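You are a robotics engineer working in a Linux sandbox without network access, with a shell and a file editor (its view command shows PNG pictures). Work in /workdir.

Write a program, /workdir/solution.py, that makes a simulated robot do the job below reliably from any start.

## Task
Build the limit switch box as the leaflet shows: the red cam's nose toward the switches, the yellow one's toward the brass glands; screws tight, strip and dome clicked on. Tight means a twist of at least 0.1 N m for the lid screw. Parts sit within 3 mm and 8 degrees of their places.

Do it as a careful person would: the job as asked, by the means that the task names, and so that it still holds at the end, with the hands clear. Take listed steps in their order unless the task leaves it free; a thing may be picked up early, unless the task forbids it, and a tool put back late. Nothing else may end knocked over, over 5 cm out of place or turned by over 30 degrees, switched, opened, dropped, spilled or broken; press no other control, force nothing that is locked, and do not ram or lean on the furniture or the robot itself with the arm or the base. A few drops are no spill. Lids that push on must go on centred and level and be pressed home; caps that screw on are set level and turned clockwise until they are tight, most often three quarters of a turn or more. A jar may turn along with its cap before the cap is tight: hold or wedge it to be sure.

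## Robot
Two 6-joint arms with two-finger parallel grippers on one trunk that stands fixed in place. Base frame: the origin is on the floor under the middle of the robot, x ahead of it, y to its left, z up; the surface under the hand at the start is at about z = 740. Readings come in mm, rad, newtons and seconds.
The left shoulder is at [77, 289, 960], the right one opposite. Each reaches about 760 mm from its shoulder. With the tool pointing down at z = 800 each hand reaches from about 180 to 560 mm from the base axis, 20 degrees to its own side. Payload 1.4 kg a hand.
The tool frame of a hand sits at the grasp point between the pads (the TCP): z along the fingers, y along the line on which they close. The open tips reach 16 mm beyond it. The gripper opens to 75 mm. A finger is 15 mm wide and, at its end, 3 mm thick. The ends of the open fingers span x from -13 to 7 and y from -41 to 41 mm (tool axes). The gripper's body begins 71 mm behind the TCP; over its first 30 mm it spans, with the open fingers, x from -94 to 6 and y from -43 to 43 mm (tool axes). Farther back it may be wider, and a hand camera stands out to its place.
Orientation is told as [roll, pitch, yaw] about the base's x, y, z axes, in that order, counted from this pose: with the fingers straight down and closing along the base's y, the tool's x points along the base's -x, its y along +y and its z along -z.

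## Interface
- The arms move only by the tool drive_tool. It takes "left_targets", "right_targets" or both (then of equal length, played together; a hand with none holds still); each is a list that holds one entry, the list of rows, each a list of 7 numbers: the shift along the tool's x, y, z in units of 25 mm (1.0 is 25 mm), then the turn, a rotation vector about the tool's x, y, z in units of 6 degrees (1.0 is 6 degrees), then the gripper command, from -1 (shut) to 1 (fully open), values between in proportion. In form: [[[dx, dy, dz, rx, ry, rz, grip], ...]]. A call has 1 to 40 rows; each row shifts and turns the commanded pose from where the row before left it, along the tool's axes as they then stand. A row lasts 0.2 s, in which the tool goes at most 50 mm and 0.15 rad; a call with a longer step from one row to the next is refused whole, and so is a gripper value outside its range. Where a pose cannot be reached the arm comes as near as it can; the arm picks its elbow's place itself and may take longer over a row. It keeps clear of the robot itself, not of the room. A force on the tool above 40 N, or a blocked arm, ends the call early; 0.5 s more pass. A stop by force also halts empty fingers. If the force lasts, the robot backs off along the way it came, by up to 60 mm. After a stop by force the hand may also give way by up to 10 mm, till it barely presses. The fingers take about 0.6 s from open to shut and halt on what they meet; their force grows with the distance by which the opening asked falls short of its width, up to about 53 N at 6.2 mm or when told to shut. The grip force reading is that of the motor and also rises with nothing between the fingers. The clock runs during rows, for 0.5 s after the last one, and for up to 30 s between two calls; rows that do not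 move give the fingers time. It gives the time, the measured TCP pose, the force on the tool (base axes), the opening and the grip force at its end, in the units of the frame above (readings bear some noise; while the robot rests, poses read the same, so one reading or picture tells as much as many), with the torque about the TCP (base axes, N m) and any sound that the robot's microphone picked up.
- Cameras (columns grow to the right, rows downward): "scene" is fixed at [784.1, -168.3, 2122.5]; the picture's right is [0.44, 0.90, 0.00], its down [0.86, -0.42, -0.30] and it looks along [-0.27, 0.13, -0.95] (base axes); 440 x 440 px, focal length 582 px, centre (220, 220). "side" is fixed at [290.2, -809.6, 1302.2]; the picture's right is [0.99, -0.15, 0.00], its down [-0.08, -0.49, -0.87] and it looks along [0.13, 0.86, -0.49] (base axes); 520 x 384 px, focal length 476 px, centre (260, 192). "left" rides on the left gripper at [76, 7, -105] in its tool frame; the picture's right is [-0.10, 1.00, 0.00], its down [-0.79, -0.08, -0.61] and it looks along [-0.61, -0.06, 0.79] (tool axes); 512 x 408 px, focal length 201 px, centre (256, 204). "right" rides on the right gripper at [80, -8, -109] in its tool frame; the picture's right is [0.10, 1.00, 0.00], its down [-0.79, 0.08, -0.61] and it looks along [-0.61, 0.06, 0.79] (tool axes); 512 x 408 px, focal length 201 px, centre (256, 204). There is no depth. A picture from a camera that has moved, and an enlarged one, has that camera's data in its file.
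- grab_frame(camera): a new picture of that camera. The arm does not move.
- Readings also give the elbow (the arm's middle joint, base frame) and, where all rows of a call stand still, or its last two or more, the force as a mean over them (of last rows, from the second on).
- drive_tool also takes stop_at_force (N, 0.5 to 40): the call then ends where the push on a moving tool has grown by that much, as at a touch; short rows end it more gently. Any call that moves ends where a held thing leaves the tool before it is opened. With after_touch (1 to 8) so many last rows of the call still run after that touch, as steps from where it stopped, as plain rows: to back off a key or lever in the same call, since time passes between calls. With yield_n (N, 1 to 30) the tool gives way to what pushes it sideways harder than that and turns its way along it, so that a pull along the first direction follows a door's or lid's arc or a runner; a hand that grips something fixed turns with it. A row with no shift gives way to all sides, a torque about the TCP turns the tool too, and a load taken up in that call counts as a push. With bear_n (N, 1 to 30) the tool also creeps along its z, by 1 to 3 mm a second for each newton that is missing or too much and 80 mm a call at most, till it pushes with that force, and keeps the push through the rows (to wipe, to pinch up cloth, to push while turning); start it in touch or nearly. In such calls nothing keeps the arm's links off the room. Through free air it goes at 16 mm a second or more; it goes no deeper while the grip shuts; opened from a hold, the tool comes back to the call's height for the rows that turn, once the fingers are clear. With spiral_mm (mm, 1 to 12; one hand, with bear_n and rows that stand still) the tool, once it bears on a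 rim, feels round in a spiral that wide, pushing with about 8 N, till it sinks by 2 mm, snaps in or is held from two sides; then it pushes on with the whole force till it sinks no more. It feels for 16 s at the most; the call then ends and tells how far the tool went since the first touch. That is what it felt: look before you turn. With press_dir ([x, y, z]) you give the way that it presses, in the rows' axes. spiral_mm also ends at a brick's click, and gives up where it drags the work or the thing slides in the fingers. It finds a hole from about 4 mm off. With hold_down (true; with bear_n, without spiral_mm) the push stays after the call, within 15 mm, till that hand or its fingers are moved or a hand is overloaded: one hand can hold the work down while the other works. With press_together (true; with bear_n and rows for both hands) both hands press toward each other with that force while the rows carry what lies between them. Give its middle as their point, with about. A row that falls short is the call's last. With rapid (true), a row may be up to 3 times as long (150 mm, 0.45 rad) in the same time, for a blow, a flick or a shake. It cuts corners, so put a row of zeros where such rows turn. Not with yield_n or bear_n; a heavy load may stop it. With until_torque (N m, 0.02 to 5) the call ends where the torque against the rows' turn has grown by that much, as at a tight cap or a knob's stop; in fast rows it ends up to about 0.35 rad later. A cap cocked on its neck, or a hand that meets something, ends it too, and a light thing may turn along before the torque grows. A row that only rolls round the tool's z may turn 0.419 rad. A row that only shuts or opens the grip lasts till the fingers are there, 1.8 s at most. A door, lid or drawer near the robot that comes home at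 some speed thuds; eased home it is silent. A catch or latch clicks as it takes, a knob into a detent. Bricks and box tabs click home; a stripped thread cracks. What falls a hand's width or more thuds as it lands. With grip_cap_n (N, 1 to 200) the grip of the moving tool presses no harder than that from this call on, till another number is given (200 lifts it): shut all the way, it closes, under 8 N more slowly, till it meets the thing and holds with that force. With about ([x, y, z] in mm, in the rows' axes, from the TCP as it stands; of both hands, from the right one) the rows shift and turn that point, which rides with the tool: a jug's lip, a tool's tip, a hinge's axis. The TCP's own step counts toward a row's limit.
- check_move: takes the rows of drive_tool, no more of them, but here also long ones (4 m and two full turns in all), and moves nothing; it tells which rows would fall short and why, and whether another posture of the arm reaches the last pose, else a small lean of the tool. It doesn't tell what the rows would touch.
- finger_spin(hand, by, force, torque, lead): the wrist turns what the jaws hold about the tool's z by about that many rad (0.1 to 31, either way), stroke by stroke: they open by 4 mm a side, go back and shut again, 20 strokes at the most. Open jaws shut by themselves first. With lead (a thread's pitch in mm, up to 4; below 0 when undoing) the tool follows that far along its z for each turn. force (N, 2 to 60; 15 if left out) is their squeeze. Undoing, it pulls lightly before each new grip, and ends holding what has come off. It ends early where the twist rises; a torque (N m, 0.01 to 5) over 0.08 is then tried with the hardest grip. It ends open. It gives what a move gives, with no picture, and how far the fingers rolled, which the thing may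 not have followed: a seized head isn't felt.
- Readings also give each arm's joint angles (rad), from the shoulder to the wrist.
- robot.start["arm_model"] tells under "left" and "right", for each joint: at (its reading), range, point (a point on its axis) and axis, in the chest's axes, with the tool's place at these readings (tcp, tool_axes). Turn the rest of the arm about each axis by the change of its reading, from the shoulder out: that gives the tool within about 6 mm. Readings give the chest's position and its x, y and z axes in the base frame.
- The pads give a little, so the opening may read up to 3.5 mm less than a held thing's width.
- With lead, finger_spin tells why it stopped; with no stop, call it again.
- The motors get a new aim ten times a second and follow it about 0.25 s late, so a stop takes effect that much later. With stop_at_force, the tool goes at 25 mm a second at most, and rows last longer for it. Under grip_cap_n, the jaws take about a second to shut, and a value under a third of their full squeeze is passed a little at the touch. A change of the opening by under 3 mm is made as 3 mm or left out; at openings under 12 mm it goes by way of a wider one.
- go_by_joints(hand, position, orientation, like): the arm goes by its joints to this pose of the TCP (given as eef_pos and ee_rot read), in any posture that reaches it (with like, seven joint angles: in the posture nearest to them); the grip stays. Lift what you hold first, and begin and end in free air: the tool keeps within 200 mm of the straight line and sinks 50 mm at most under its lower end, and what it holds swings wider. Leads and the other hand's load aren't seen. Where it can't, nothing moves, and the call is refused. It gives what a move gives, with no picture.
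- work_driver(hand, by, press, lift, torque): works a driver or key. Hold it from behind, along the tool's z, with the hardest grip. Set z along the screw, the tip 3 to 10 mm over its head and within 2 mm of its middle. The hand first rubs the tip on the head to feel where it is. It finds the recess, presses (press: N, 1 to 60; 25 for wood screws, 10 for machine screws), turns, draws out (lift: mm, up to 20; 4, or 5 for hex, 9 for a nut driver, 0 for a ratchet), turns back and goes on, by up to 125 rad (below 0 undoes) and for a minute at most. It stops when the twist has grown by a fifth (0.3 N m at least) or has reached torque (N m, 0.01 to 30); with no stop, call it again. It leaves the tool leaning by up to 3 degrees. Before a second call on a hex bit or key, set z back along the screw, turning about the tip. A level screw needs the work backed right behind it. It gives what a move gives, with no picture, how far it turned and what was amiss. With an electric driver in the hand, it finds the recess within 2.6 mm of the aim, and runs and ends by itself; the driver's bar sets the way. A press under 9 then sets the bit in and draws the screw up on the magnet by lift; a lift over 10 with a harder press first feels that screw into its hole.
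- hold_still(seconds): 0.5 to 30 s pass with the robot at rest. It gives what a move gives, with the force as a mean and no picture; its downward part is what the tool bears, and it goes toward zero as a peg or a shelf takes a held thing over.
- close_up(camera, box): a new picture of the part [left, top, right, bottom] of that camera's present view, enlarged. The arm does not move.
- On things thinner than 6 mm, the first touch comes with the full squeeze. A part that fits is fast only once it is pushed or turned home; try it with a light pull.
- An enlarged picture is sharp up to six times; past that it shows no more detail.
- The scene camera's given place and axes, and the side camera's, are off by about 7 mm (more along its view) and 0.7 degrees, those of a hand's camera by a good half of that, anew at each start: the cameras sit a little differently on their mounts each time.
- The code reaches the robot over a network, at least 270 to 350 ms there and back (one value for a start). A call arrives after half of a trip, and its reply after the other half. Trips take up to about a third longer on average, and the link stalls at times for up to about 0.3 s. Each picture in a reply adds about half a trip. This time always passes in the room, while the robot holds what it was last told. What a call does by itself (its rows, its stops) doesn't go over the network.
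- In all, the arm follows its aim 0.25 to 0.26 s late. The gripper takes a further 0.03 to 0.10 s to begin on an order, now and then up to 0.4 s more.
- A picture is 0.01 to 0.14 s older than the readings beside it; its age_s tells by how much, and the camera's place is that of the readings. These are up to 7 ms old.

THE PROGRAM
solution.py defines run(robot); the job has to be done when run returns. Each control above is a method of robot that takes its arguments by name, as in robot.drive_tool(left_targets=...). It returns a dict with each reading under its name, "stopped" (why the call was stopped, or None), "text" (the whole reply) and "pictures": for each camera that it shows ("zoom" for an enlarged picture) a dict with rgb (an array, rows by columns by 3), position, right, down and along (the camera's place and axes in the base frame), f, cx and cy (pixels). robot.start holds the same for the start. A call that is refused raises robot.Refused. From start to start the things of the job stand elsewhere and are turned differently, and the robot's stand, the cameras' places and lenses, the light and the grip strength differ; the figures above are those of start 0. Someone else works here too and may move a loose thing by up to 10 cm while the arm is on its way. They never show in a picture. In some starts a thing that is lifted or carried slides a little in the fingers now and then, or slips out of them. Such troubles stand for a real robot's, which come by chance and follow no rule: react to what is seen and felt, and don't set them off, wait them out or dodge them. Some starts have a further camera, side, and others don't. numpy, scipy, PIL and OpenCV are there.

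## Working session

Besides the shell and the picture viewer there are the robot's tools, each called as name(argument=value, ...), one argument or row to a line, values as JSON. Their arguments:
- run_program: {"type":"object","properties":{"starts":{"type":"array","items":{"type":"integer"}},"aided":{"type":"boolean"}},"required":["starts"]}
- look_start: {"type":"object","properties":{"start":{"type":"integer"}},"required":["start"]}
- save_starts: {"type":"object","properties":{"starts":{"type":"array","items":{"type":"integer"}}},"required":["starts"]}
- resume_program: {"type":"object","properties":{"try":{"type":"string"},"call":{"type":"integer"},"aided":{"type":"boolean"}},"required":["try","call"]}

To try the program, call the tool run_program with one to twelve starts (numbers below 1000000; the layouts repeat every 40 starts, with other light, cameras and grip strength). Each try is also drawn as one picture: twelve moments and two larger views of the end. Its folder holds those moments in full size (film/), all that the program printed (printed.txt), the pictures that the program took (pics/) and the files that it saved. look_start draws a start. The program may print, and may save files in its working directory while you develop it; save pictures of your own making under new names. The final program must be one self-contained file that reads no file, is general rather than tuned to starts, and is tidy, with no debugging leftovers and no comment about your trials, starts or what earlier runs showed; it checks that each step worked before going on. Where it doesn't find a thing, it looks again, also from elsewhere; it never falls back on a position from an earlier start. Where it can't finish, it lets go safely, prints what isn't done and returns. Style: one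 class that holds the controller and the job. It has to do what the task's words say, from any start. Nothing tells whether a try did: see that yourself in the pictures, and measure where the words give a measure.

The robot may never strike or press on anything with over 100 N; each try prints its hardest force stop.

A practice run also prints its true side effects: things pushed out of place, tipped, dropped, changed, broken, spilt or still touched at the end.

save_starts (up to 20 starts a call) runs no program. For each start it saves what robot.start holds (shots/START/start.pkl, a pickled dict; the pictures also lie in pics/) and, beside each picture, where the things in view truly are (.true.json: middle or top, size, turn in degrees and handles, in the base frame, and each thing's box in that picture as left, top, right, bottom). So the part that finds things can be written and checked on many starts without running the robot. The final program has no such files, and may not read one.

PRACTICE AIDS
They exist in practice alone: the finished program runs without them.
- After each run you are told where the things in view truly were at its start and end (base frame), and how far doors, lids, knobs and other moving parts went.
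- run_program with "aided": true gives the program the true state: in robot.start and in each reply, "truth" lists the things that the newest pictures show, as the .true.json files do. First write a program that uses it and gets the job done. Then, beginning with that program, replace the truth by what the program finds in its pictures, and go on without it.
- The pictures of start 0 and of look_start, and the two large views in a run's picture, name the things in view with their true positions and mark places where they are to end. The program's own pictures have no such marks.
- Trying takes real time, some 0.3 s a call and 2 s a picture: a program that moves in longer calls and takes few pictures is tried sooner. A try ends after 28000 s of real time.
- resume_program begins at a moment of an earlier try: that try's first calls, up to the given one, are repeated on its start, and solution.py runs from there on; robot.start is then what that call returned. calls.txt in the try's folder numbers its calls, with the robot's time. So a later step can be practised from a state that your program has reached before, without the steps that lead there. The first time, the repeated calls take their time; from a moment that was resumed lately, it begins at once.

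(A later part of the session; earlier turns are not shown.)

View /tmp/v.png

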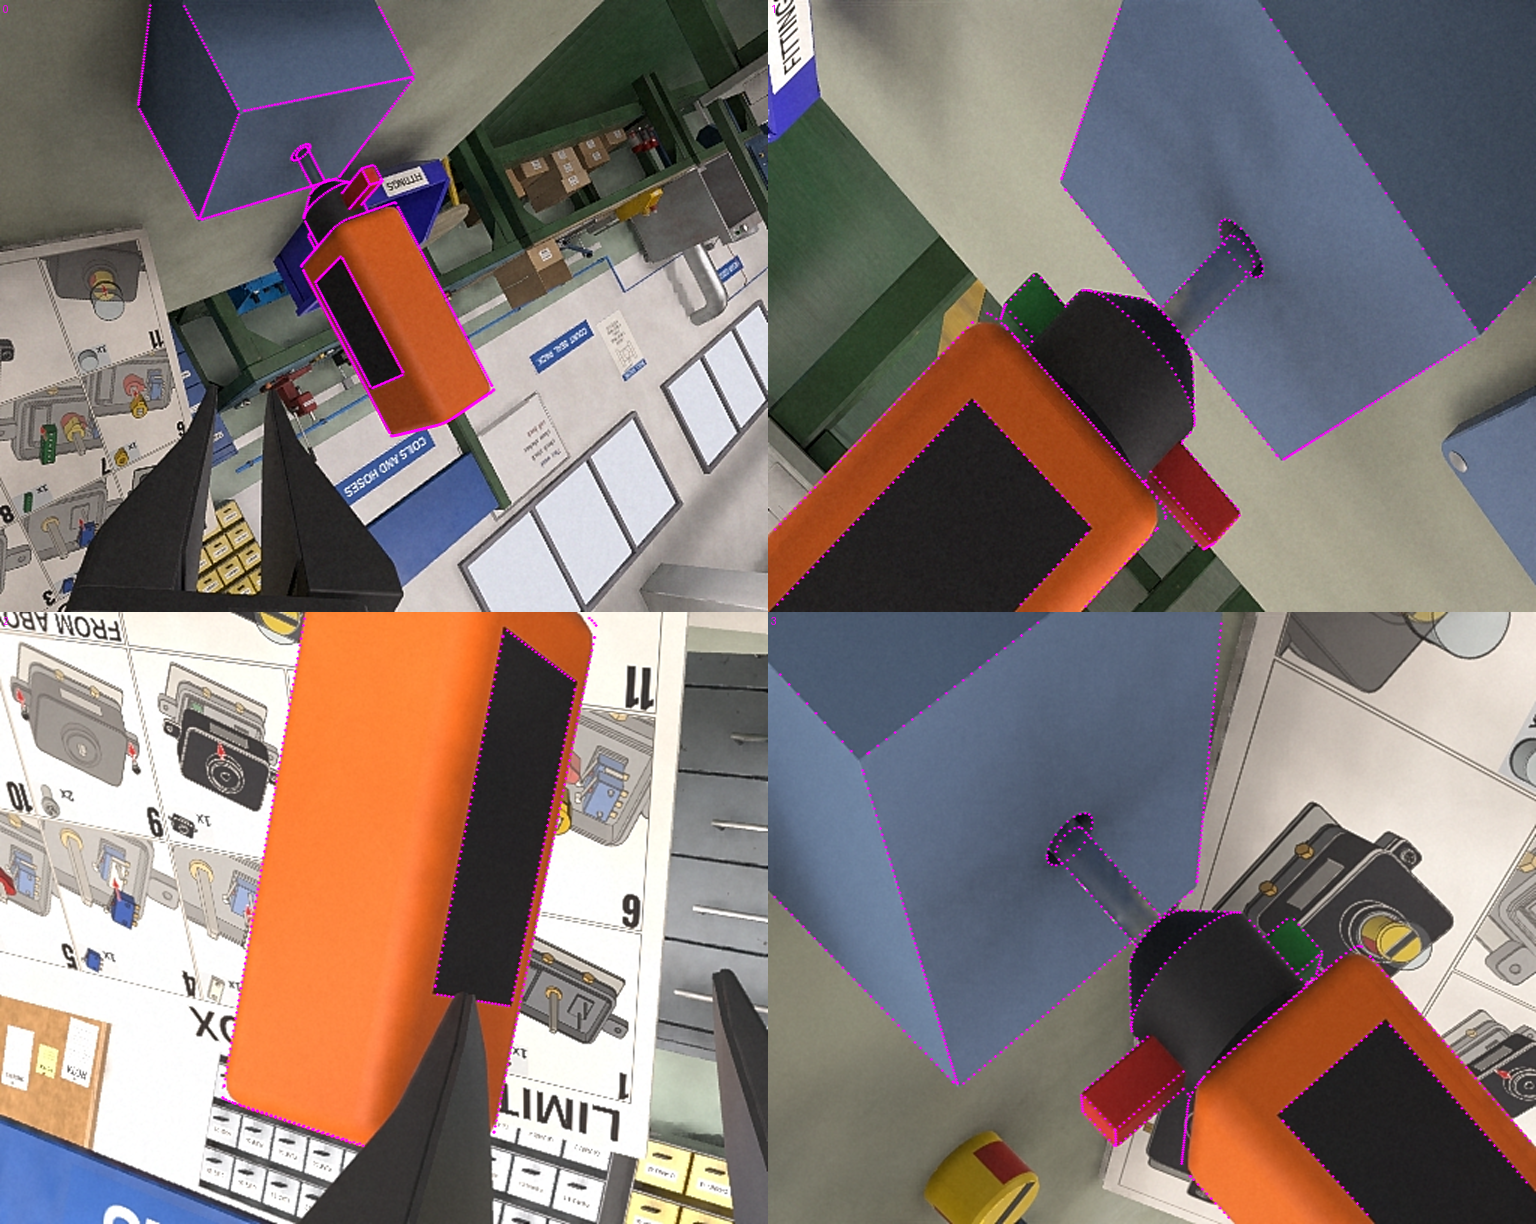

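```bash
cd /workdir; wc -l src/*.py dev/tail.py; cat build.sh
```

```text
   380 src/a_geometry.py
   143 src/b_arm.py
   125 src/c_search.py
   190 src/d_models.py
    25 src/d_steps.py
   140 src/e_space.py
   135 src/e_tfind.py
   176 src/f_robot.py
   114 src/g_sight.py
   126 src/h_survey.py
   111 src/i_plan.py
   169 src/j_handle.py
    23 src/k_screw.py
    77 dev/tail.py
  1934 total
#!/bin/bash
# build.sh [experiment]: dev build, or the final file with no argument
cd /workdir
if [ -z "$1" ]; then cat src/[a-y]_*.py | grep -v 'self\.note(' > solution.py; else cat src/[a-y]_*.py dev/tail.py dev/$1.py > solution.py; fi
python3 -c "import ast;ast.parse(open('/workdir/solution.py').read())"
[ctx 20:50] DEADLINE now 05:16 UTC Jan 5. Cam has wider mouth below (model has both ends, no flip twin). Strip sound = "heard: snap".
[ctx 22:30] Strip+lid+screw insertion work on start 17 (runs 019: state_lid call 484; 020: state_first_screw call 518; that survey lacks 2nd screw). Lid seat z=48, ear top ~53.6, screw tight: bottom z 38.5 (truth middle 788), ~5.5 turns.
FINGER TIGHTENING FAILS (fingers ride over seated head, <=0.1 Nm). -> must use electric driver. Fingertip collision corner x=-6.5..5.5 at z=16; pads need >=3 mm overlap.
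```

```bash
cd /workdir; cat src/a_geometry.py src/b_arm.py
```

```text
import functools
import itertools

import cv2
import numpy as np
from scipy.optimize import least_squares
from scipy.sparse.csgraph import dijkstra

HANDS = ('left', 'right')
BOTH = (-1, 1)
TABLE = 740.0
UP = np.array([0.0, 0.0, 1.0])
DOWN = np.diag([-1.0, 1.0, -1.0])       # tool axes with the fingers straight down


# ---------------------------------------------------------------- poses

def rot(vector):
    return cv2.Rodrigues(np.asarray(vector, float))[0]


def rot_x(degrees):
    return rot([np.radians(degrees), 0, 0])


def rot_y(degrees):
    return rot([0, np.radians(degrees), 0])


def rot_z(degrees):
    return rot([0, 0, np.radians(degrees)])


def rotvec(R):
    """Rotation vector of a rotation matrix."""
    w = np.array([R[2, 1] - R[1, 2], R[0, 2] - R[2, 0], R[1, 0] - R[0, 1]]) / 2
    sine, cosine = np.linalg.norm(w), (np.trace(R[:3, :3]) - 1) / 2
    if cosine < -0.99:
        return cv2.Rodrigues(np.ascontiguousarray(R[:3, :3]))[0].ravel()
    return w * (np.arctan2(sine, cosine) / sine if sine > 1e-9 else 1.0)


def pose(R=np.eye(3), at=(0, 0, 0)):
    """A 4 x 4 pose, or an array of them."""
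    X = np.zeros(np.broadcast_shapes(np.shape(R)[:-2], np.shape(at)[:-1]) + (4, 4))
    X[..., :3, :3], X[..., :3, 3], X[..., 3, 3] = R, at, 1
    return X


def inverse(X):
    back = np.swapaxes(X[..., :3, :3], -1, -2)
    return pose(back, -(back @ X[..., :3, 3:])[..., 0])


def apply(X, points):
    return np.asarray(points, float) @ X[:3, :3].T + X[:3, 3]


def shifted(X, by):
    return pose(X[..., :3, :3], X[..., :3, 3] + by)


def nudged(X, step):
    """X shifted by step[:3] and turned about its own origin by step[3:], in the outer axes."""
    return pose(rot(step[3:]) @ X[:3, :3], X[:3, 3] + step[:3])


def gap(X, Y):
    """The step that nudges X into Y."""
    return np.r_[Y[:3, 3] - X[:3, 3], rotvec(Y[:3, :3] @ X[:3, :3].T)]


def size(step, lever):
    """How far a step moves a point that lies lever mm from the origin, roughly."""
    return float(np.linalg.norm(np.r_[step[:3], lever * step[3:]]))


def firmness(mm, degrees, axes=np.eye(3)):
    """A 6 x 6 matrix that holds a pose to within so many mm and degrees, along and about the axes."""
    R = np.kron(np.eye(2), axes)
    return R @ np.diag(np.r_[mm * np.ones(3), np.radians(degrees) * np.ones(3)] ** -2) @ R.T


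def loosened(firm, mm, degrees):
    """A firmness, after errors of so many mm and degrees have been added."""
    return np.linalg.inv(np.linalg.inv(firm) + np.linalg.inv(firmness(mm, degrees)))


def unit(v):
    v = np.asarray(v, float)
    return v / np.maximum(np.linalg.norm(v, axis=-1, keepdims=True), 1e-12)


def cross(a, b):
    return np.stack([a[..., 1] * b[..., 2] - a[..., 2] * b[..., 1],
                     a[..., 2] * b[..., 0] - a[..., 0] * b[..., 2],
                     a[..., 0] * b[..., 1] - a[..., 1] * b[..., 0]], -1)


def angle(a, b):
    """Angle between two directions, in degrees."""
    return float(np.degrees(np.arccos(np.clip(unit(a) @ unit(b), -1, 1))))


def swing(a, b):
    """The shortest rotation that takes direction a to direction b."""
    axis = cross(unit(a), unit(b))
    if np.linalg.norm(axis) < 1e-9:
        axis = cross(unit(a), unit([0.3, 0.5, 0.7]))
    return rot(unit(axis) * np.radians(angle(a, b)))


def heading(X):
    return float(np.degrees(np.arctan2(X[1, 0], X[0, 0])))


# ---------------------------------------------------------------- shapes

def ring(radius, x=0.0, y=0.0, n=24):
    a = np.arange(n) * 2 * np.pi / n
    return np.c_[x + radius * np.cos(a), y + radius * np.sin(a)]


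def rect(half_x, half_y, x=0.0, y=0.0, corner=0.0, n=5):
    signs = [(1, 1), (-1, 1), (-1, -1), (1, -1)]
    if corner == 0:
        return np.array(signs) * [half_x, half_y] + [x, y]
    points = []
    for k, (sx, sy) in enumerate(signs):
        a = (k + np.linspace(0, 1, n)) * np.pi / 2
        points.append(np.c_[x + sx * (half_x - corner) + corner * np.cos(a),
                            y + sy * (half_y - corner) + corner * np.sin(a)])
    return np.vstack(points)


def loft(*levels, colour=None, at=None, weight=1.0):
    """A body through (outline, height) levels.

    It has four-cornered faces, and edges: rows of the two ends and the normals of the two faces.
    """
    V = np.array([np.c_[outline, np.full(len(outline), z)] for outline, z in levels])
    top = np.tile(UP, (1, V.shape[1], 1))
    W = np.roll(V, -1, 1)
    N = unit(cross(W[1:] - V[:-1], V[1:] - W[:-1]))
    faces = [np.stack([V[:-1], W[:-1], W[1:], V[1:]], 2).reshape(-1, 4, 3), fan(V[0, ::-1]), fan(V[-1])]
    around = np.stack([V, W, np.vstack([-top, N]), np.vstack([N, top])], 2).reshape(-1, 4, 3)
    upward = np.stack([V[:-1], V[1:], np.roll(N, 1, 1), N], 2).reshape(-1, 4, 3)
    return placed(dict(faces=np.vstack(faces), edges=np.vstack([around, upward]), colour=colour, weight=weight), at)


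def fan(outline):
    if len(outline) == 4:
        return outline[None]
    middle = np.broadcast_to(outline.mean(0), outline.shape)
    return np.stack([middle, outline, np.roll(outline, -1, 0), np.roll(outline, -2, 0)], 1)[::2]


def prism(outline, low, high, **options):
    return loft((outline, low), (outline, high), **options)


def turned(*profile, x=0.0, y=0.0, n=32, **options):
    """A body of revolution through (radius, height) pairs."""
    return loft(*[(ring(radius, x, y, n), z) for radius, z in profile], **options)


def mark(outline, z, colour=None, at=None, weight=1.0):
    """A patch on a face that looks along z: a hole's mouth, a stripe, a label."""
    V = np.c_[outline, np.full(len(outline), z + 0.14 * bool(colour))]
    normal = np.broadcast_to(UP, V.shape)
    edges = np.stack([V, np.roll(V, -1, 0), normal, 0 * normal], 1)
    faces = fan(V) if colour else np.zeros((0, 4, 3))
    return placed(dict(faces=faces, edges=edges, colour=colour, weight=weight), at)


def placed(body, at):
    if at is None:
        return body
    edges = body['edges'] @ at[:3, :3].T
    edges[:, :2] += at[:3, 3]
    return dict(body, faces=apply(at, body['faces']), edges=edges)


def block(half_x, half_y, low, high, x=0.0, y=0.0, corner=0.0):
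    """An upright box with round corners, to keep clear of."""
    return [x, y, (low + high) / 2, half_x - corner, half_y - corner, (high - low) / 2, corner]


def post(radius, low, high, x=0.0, y=0.0):
    return block(radius, radius, low, high, x, y, radius)


def face_normals(faces):
    """Normals as long as twice the faces' areas."""
    return cross(faces[:, 2] - faces[:, 0], faces[:, 3] - faces[:, 1])


def spread(sizes, count):
    """Spreads count samples evenly over pieces of these sizes: each one's piece and place in it."""
    ends = np.cumsum(sizes)
    along = (np.arange(count) + 0.5) * ends[-1] / count
    index = np.searchsorted(ends, along)
    return index, np.clip(1 - (ends[index] - along) / sizes[index], 0.02, 0.98)[:, None]


def shape(bodies, spacing, layout=None):
    """Joins bodies and spreads points along their edges and over their coloured faces."""
    faces = np.vstack([body['faces'][:0 if body.get('clear') else None] for body in bodies])
    edges = np.vstack([body['edges'] for body in bodies])
    weights = np.concatenate([np.full(len(body['edges']), body['weight']) for body in bodies])
    length = np.linalg.norm(edges[:, 1] - edges[:, 0], axis=1) * (weights > 0)
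    index, t = layout = layout or spread(length, int(length.sum() / spacing))
    a, b, n1, n2 = edges[index].transpose(1, 0, 2)
    spots, facing, colours = np.zeros((0, 3)), np.zeros((0, 3)), []
    for body in (body for body in bodies if body['colour']):
        normals = face_normals(body['faces'])
        area = np.linalg.norm(normals, axis=1) / 2
        face, u = spread(area, int(1.5 * np.sqrt(area.sum()) / spacing) + 1)
        u, v = 0.1 + 0.8 * u, 0.1 + 0.8 * (np.arange(len(u))[:, None] * 0.618 % 1)
        p, q, r, s = body['faces'][face].transpose(1, 0, 2)
        spots = np.vstack([spots, (1 - v) * ((1 - u) * p + u * q) + v * ((1 - u) * s + u * r)])
        facing, colours = np.vstack([facing, unit(normals[face])]), colours + [body['colour']] * len(face)
    return dict(faces=faces, point=a + t * (b - a), tangent=unit(b - a), n1=n1, n2=n2, layout=layout,
                sharp=(n1 * n2).sum(1) < 0.8, weight=weights[index],
                spot=spots, facing=facing, colour=np.array(colours))


# ---------------------------------------------------------------- pictures

def camera_pose(picture):
    u, _, v = np.linalg.svd(np.array([picture['right'], picture['down'], picture['along']], float).T)
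    return pose(u @ v, picture['position'])


def make_view(picture, camera):
    """A picture with its camera's pose; blockers are faces known to stand in the way."""
    image = np.log(picture['rgb'].astype(np.float32) + 12)
    return dict(rgb=picture['rgb'], image=image, blurred={}, camera=camera, f=picture['f'],
                centre=np.array([picture['cx'], picture['cy']]) - 0.5, blockers=np.zeros((0, 4, 3)),
                tint=np.array([0, 0, np.median(image[::4, ::4, 1])], np.float32))


def moved_view(view, X):
    """The view in another frame; X takes points from the old frame to the new one."""
    return dict(view, camera=X @ view['camera'], blockers=apply(X, view['blockers']))


def project(view, points):
    local = apply(inverse(view['camera']), points)
    return local[..., :2] / np.maximum(local[..., 2:], 1.0) * view['f'] + view['centre']


def rays(view, pixels):
    flat = (np.asarray(pixels, float) - view['centre']) / view['f']
    return np.concatenate([flat, np.ones_like(flat[..., :1])], -1) @ view['camera'][:3, :3].T


def on_level(view, pixels, z):
    """Where the rays through these pixels meet the level z."""
    eye, along = view['camera'][:3, 3], rays(view, pixels)
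    return eye + along * ((z - eye[2]) / np.minimum(along[..., 2], -1e-3))[..., None]


def in_frame(view, pixels, margin=0):
    height, width = view['rgb'].shape[:2]
    return ((pixels >= margin) & (pixels <= [width - 1 - margin, height - 1 - margin])).all(-1)


def hidden(points, faces, eye):
    """Which points have one of the faces between them and the eye."""
    F = faces - eye
    normal = unit(face_normals(F))
    offset = (normal * F[:, 0]).sum(1)
    front = offset < -1e-6
    F, normal, offset = F[front], normal[front], offset[front]
    P = (points - eye).astype(np.float32)
    inside = P @ normal.T.astype(np.float32) < (offset - 0.12).astype(np.float32)
    for k in range(4):
        inside &= P @ cross(F[:, k], F[:, (k + 1) % 4]).T.astype(np.float32) <= 0
    return inside.any(1)


def in_sight(view, points):
    return in_frame(view, project(view, points)) & ~hidden(points, view['blockers'], view['camera'][:3, 3])


def visible_edges(model, X, view, limit=700):
    """Indices of the model's edge points that the view shows with the model at X, and how far they are thinned."""
    eye = apply(inverse(X), view['camera'][:3, 3])
    toward = unit(eye - model['point'])
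    one, two = (toward * model['n1']).sum(1), (toward * model['n2']).sum(1)
    outline = (one > 0) != (two > 0)
    index = np.flatnonzero((outline | model['sharp']) & (np.maximum(one, two) > np.where(model['sharp'], 0.08, 0)))
    index = index[in_frame(view, project(view, apply(X, model['point'][index])), 3)]
    stride = len(index) // (2 * limit) + 1
    index = index[::stride]
    faces = np.vstack([model['faces'], apply(inverse(X), view['blockers'])])
    return index[~hidden(model['point'][index], faces, eye)], stride


def find_steps(view, pixels, normals, reach, keep=4):
    """The strongest steps in colour across each pixel, within reach: their offsets and strengths."""
    pitch = max(1, int(round(reach / 9)))
    if pitch not in view['blurred']:
        view['blurred'][pitch] = cv2.GaussianBlur(view['image'], (0, 0), 0.55 * pitch)
    count = int(np.ceil(reach / pitch)) + 2
    line = pixels[:, None] + np.arange(-count, count + 1)[:, None] * pitch * normals[:, None]
    side = normals[:, None, ::-1] * [-1.5, 1.5] * pitch
    profile = sum(cv2.remap(view['blurred'][pitch], (line + k * side).astype(np.float32), None,
                            cv2.INTER_LINEAR, borderMode=cv2.BORDER_REPLICATE) for k in (-1, 0, 1)) / 3
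    change = profile[:, 2:] - profile[:, :-2]
    grey = change.mean(2, keepdims=True)
    slope = np.sqrt(grey[..., 0] ** 2 + 1.5 * ((change - grey) ** 2).sum(2))
    before, here, after = slope[:, :-2], slope[:, 1:-1], slope[:, 2:]
    peak = np.where((here > before) & (here >= after), here, 0)
    where = np.arange(2 - count, count - 1) + 0.5 * (before - after) / np.minimum(before - 2 * here + after, -1e-6)
    best = np.argsort(-peak, 1)[:, :keep]
    peak, where = np.take_along_axis(peak, best, 1), np.take_along_axis(where, best, 1)
    return np.where(peak > 0, where, 0) * pitch, peak ** 2 / (peak ** 2 + 0.07 ** 2)


def match_edges(model, X, view, reach, limit=700):
    """Pairs the model's visible edge points with steps in the picture up to reach mm away."""
    index, stride = visible_edges(model, X, view, limit)
    if len(index) < 4:
        return None
    points = apply(X, model['point'][index])
    pixels = project(view, points)
    along = project(view, points + model['tangent'][index] @ X[:3, :3].T * 0.1) - pixels
    normals = unit(along)[:, ::-1] * [-1, 1]
    scale = view['f'] / np.median(apply(inverse(view['camera']), points)[:, 2])
    offsets, strength = find_steps(view, pixels, normals, max(reach * scale, 3))
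    return dict(view=view, index=index, stride=stride, normals=normals, scale=scale, strength=strength,
                weight=model['weight'][index], steps=(pixels * normals).sum(1)[:, None] + offsets)


def edge_errors(match, points, width):
    """Per edge point: its error in mm, how far to trust it, and the error's slope along a shift."""
    view, normals = match['view'], match['normals']
    local = apply(inverse(view['camera']), points)
    flat = local[:, :2] / local[:, 2:]
    errors = (match['steps'] - ((flat * view['f'] + view['centre']) * normals).sum(1)[:, None]) / match['scale']
    width = max(width, 0.7 / match['scale'])
    likely = match['strength'] * np.exp(-0.5 * (errors / width) ** 2)
    total = likely.sum(1) + 1e-9
    slope = np.c_[normals, -(normals * flat).sum(1)] * (view['f'] / match['scale'] / local[:, 2:])
    return ((likely * errors).sum(1) / total, total / (total + 0.15) * match['weight'] / width ** 2,
            slope @ view['camera'][:3, :3].T, likely.max(1))


def fit_pose(model, X, views, reach, fine=0.2, prior=None, limit=700):
    """Moves the model from X till its edges lie on those in the views.

    prior is a pose and a 6 x 6 firmness that holds the fit near it. Returns the pose, the share
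    of the edges that found a match, and the firmness of the result.
    """
    width, score, H = reach / 2, 0.0, np.zeros((6, 6))
    damping = np.diag([1, 1, 1] + 3 * [np.var(model['point'], 0).sum()])
    while True:
        matches = [m for m in (match_edges(model, X, v, 2.5 * width, limit) for v in views) if m]
        if not matches:
            return X, 0.0, np.zeros((6, 6))
        for shrink in (1.0, 0.85, 0.7, 0.6) if width > fine else (1.0,) * 4:
            H, g, found, count = np.zeros((6, 6)), np.zeros(6), 0.0, 0.0
            for match in matches:
                points = apply(X, model['point'][match['index']])
                error, trust, slope, quality = edge_errors(match, points, max(width * shrink, fine))
                J = np.c_[slope, cross(points - X[:3, 3], slope)]
                trust = trust * min(1.0, 60 / len(trust))
                H += (J.T * trust) @ J
                g += (J.T * trust) @ error
                found += quality @ match['weight']
                count += match['weight'].sum()
            firm = H + damping * 0.02 / width ** 2
            if prior is not None:
                firm, g = firm + prior[1], g + prior[1] @ gap(X, prior[0])
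            X, score = nudged(X, np.linalg.solve(firm, g)), found / count
        if width <= fine:
            return X, score, H
        width = max(width * 0.5, fine)


# ---------------------------------------------------------------- the arm
# Joints are counted alike for both arms: swing, shoulder, elbow, wrist pitch, wrist lean, roll.

USUAL_SAG = np.array([0, 0.05, 0.1, 0.3, 0.2, 0.3])     # degrees per unit of weight moment
STIFFNESS = np.array([78, 78, 80, 13, 9.5, 9]) * 1e3    # N mm per rad by which a joint is off its aim


def arm_geometry(model, chest):
    """Link lengths and joint limits out of the robot's arm model."""
    real = [0, 1, 3, 4, 5, 6]
    at, limits, point, axis = (np.array(model[key], float)[real] for key in ('at', 'range', 'point', 'axis'))
    outward = cross(axis[1], UP)
    wrist = point[4] + axis[4] * ((point[5] - point[4]) @ axis[4])
    forearm = point[3] - point[2]
    side = -np.sign(axis[0, 2])
    sign, zero = np.array([-side, 1, 1, 1, side, side]), np.array([0, 0, 0, 0, np.pi / 2, 0])
    return dict(errors=np.array([np.zeros(6), USUAL_SAG]), sign=sign, zero=zero,
                limits=np.sort((limits - zero[:, None]) * sign[:, None], 1),
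                root=np.r_[point[0, :2], point[1, 2]] + chest, offset=(point[1] - point[0]) @ outward,
                upper=np.linalg.norm(point[2] - point[1]), fore=np.linalg.norm(forearm),
                bend=at[1] + at[2] - np.arctan2(forearm @ outward, forearm[2]),
                drop=np.linalg.norm(wrist - point[3]), wrist=np.array(model['tool_axes']) @ (wrist - model['tcp']))


def axis_turns(axis, angles):
    """Rotations about one coordinate axis, for an array of angles."""
    R = np.zeros(np.shape(angles) + (3, 3))
    i, j = (axis + 1) % 3, (axis + 2) % 3
    R[..., axis, axis] = 1
    R[..., i, i] = R[..., j, j] = np.cos(angles)
    R[..., j, i] = np.sin(angles)
    R[..., i, j] = -R[..., j, i]
    return R


def forward(arm, q):
    """Tool poses and the places of shoulder, elbow, wrist pitch and wrist, for joint angles q."""
    q = np.asarray(q, float)
    pitch = q[..., 1] + q[..., 2] + q[..., 3]
    slant = np.stack([0 * pitch + np.pi / 2, q[..., 1], q[..., 1] + q[..., 2] - arm['bend'], pitch], -1)
    length = np.array([arm['offset'], arm['upper'], arm['fore'], arm['drop']])
    out, up = np.cumsum(length * np.sin(slant), -1), np.cumsum(length * np.cos(slant), -1)
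    chain = arm['root'] + np.stack([out * np.cos(q[..., :1]), out * np.sin(q[..., :1]), up], -1)
    R = (axis_turns(2, q[..., 0]) @ axis_turns(1, pitch - np.pi) @ axis_turns(0, q[..., 4])
         @ axis_turns(2, q[..., 5]) @ DOWN)
    return pose(R, chain[..., 3, :] - R @ arm['wrist']), chain


def joint_room(arm, q):
    return np.minimum(q - arm['limits'][:, 0], arm['limits'][:, 1] - q).min(-1)


def backward(arm, X, limited=True):
    """Joint angles for tool poses X, and the room (rad) left to the nearest limit: below 0 out of reach."""
    wrist = X[..., :3, 3] + X[..., :3, :3] @ arm['wrist'] - arm['root']
    turn = np.arctan2(wrist[..., 1], wrist[..., 0])
    M = axis_turns(2, -turn) @ X[..., :3, :3] @ DOWN
    lean, roll = -np.arcsin(np.clip(M[..., 1, 2], -1, 1)), np.arctan2(M[..., 1, 0], M[..., 1, 1])
    pitch = np.arctan2(M[..., 0, 2], M[..., 2, 2]) + np.pi
    out = np.hypot(wrist[..., 0], wrist[..., 1]) - arm['offset'] - arm['drop'] * np.sin(pitch)
    up = wrist[..., 2] - arm['drop'] * np.cos(pitch)
    a, b = arm['upper'], arm['fore']
    cosine = (out ** 2 + up ** 2 - a ** 2 - b ** 2) / (2 * a * b)
    fold = np.arccos(np.clip(cosine, -1, 1))
    shoulder = np.arctan2(out, up) - np.arctan2(b * np.sin(fold), a + b * np.cos(fold))
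    elbow = fold + arm['bend']
    q = np.stack([turn, shoulder, elbow, pitch - shoulder - elbow, lean, roll], -1)
    room = np.where(cosine < 1, 0.5 * (fold - 0.3), 0.85 - cosine)
    return q, np.minimum(room, joint_room(arm, q)) if limited else room


def weight_moments(arm, q):
    """How hard the arm's own weight turns each joint, in rough units."""
    X, chain = forward(arm, q)
    hand = X[..., :3, 3] + X[..., :3, :3] @ [-35.0, 0, -110]
    side = axis_turns(2, q[..., 0])[..., :, 1]
    lean = (axis_turns(2, q[..., 0]) @ axis_turns(1, q[..., 1:4].sum(-1) - np.pi))[..., :, 0]

    def moment(axis, joint, *masses):
        return sum(m * (axis * cross(p - chain[..., joint, :], -UP)).sum(-1) for m, p in masses) / 100

    elbow, wrist = chain[..., 1, :], chain[..., 2, :]
    return np.stack([0 * q[..., 0], moment(side, 0, (1, hand), (0.6, wrist), (0.9, elbow)),
                     moment(side, 1, (1, hand), (0.6, wrist)), moment(side, 2, (1, hand)),
                     moment(lean, 3, (1, hand)), moment(-X[..., :3, 2], 3, (1, hand))], -1)


def joint_errors(arm, q):
    """True joint angles less read ones: an offset, and a sag under the arm's weight."""
    return np.radians(arm['errors'][0] + arm['errors'][1] * weight_moments(arm, q))


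def true_pose(arm, read):
    q = backward(arm, read)[0]
    return forward(arm, q + joint_errors(arm, q))[0]


def motor_joints(arm, X):
    """The angles that the motors read when the tool truly is at X, and the room left to their limits."""
    true, room = backward(arm, X, limited=False)
    q = true - joint_errors(arm, true - joint_errors(arm, true))
    return q, np.minimum(np.minimum(room, joint_room(arm, q)), 0.5 * (q[..., 2] - arm['bend'] - 0.3))


def wind_up(arm, q, force, torque=(0, 0, 0)):
    """How far beyond q the motors must aim for the tool to exert this force (N) and torque (N mm)."""
    X, moved = forward(arm, q)[0], forward(arm, q + 1e-5 * np.eye(6))[0]
    return np.array([gap(X, Y) / 1e-5 for Y in moved]) @ np.r_[force, torque] / STIFFNESS


def circling(radii):
    """Level offsets that go round once in four rows. They keep the joints from sticking."""
    turn = np.arange(len(radii)) * np.pi / 2
    return np.c_[np.cos(turn), np.sin(turn), 0 * turn] * np.array(radii)[:, None]


def calibrate(arms, sightings, base):
    """Finds each arm's joint errors, and the base's pose, from sightings of the standing base.

    A sighting is a hand, its read pose, and the base's pose in the frame of its fingers.
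    """
    hands, middle = list(arms), pose(at=50 * UP)
    base = pose(rot_z(heading(base)), [*base[:2, 3], TABLE])

    def misses(values):
        for k, hand in enumerate(hands):
            arms[hand]['errors'] = values[12 * k:12 * k + 12].reshape(2, 6)
        B = nudged(base, np.r_[values[-4:-1], 0, 0, np.radians(values[-1])])
        rows = []
        for hand in hands:
            own = [sighting[1:] for sighting in sightings if sighting[0] == hand]
            if own:
                read, seen = np.array(own).transpose(1, 0, 2, 3)
                rows += [gap(B @ middle, X) * [1, 1, 1, 230, 230, 230] for X in true_pose(arms[hand], read) @ seen @ middle]
        return B, np.array(rows)

    usual = np.r_[np.tile(np.r_[np.zeros(6), USUAL_SAG], len(hands)), np.zeros(4)]
    spread_ = np.r_[np.tile([1.5, 2, 2, 3, 3, 3, 1, .06, .1, .3, .3, .4], len(hands)), 50, 50, 0.5, 10]
    fit = least_squares(lambda values: np.r_[misses(values)[1].ravel(), 0.8 * (values - usual) / spread_],
                        usual, loss='soft_l1', f_scale=1.2)
    return misses(fit.x)
```

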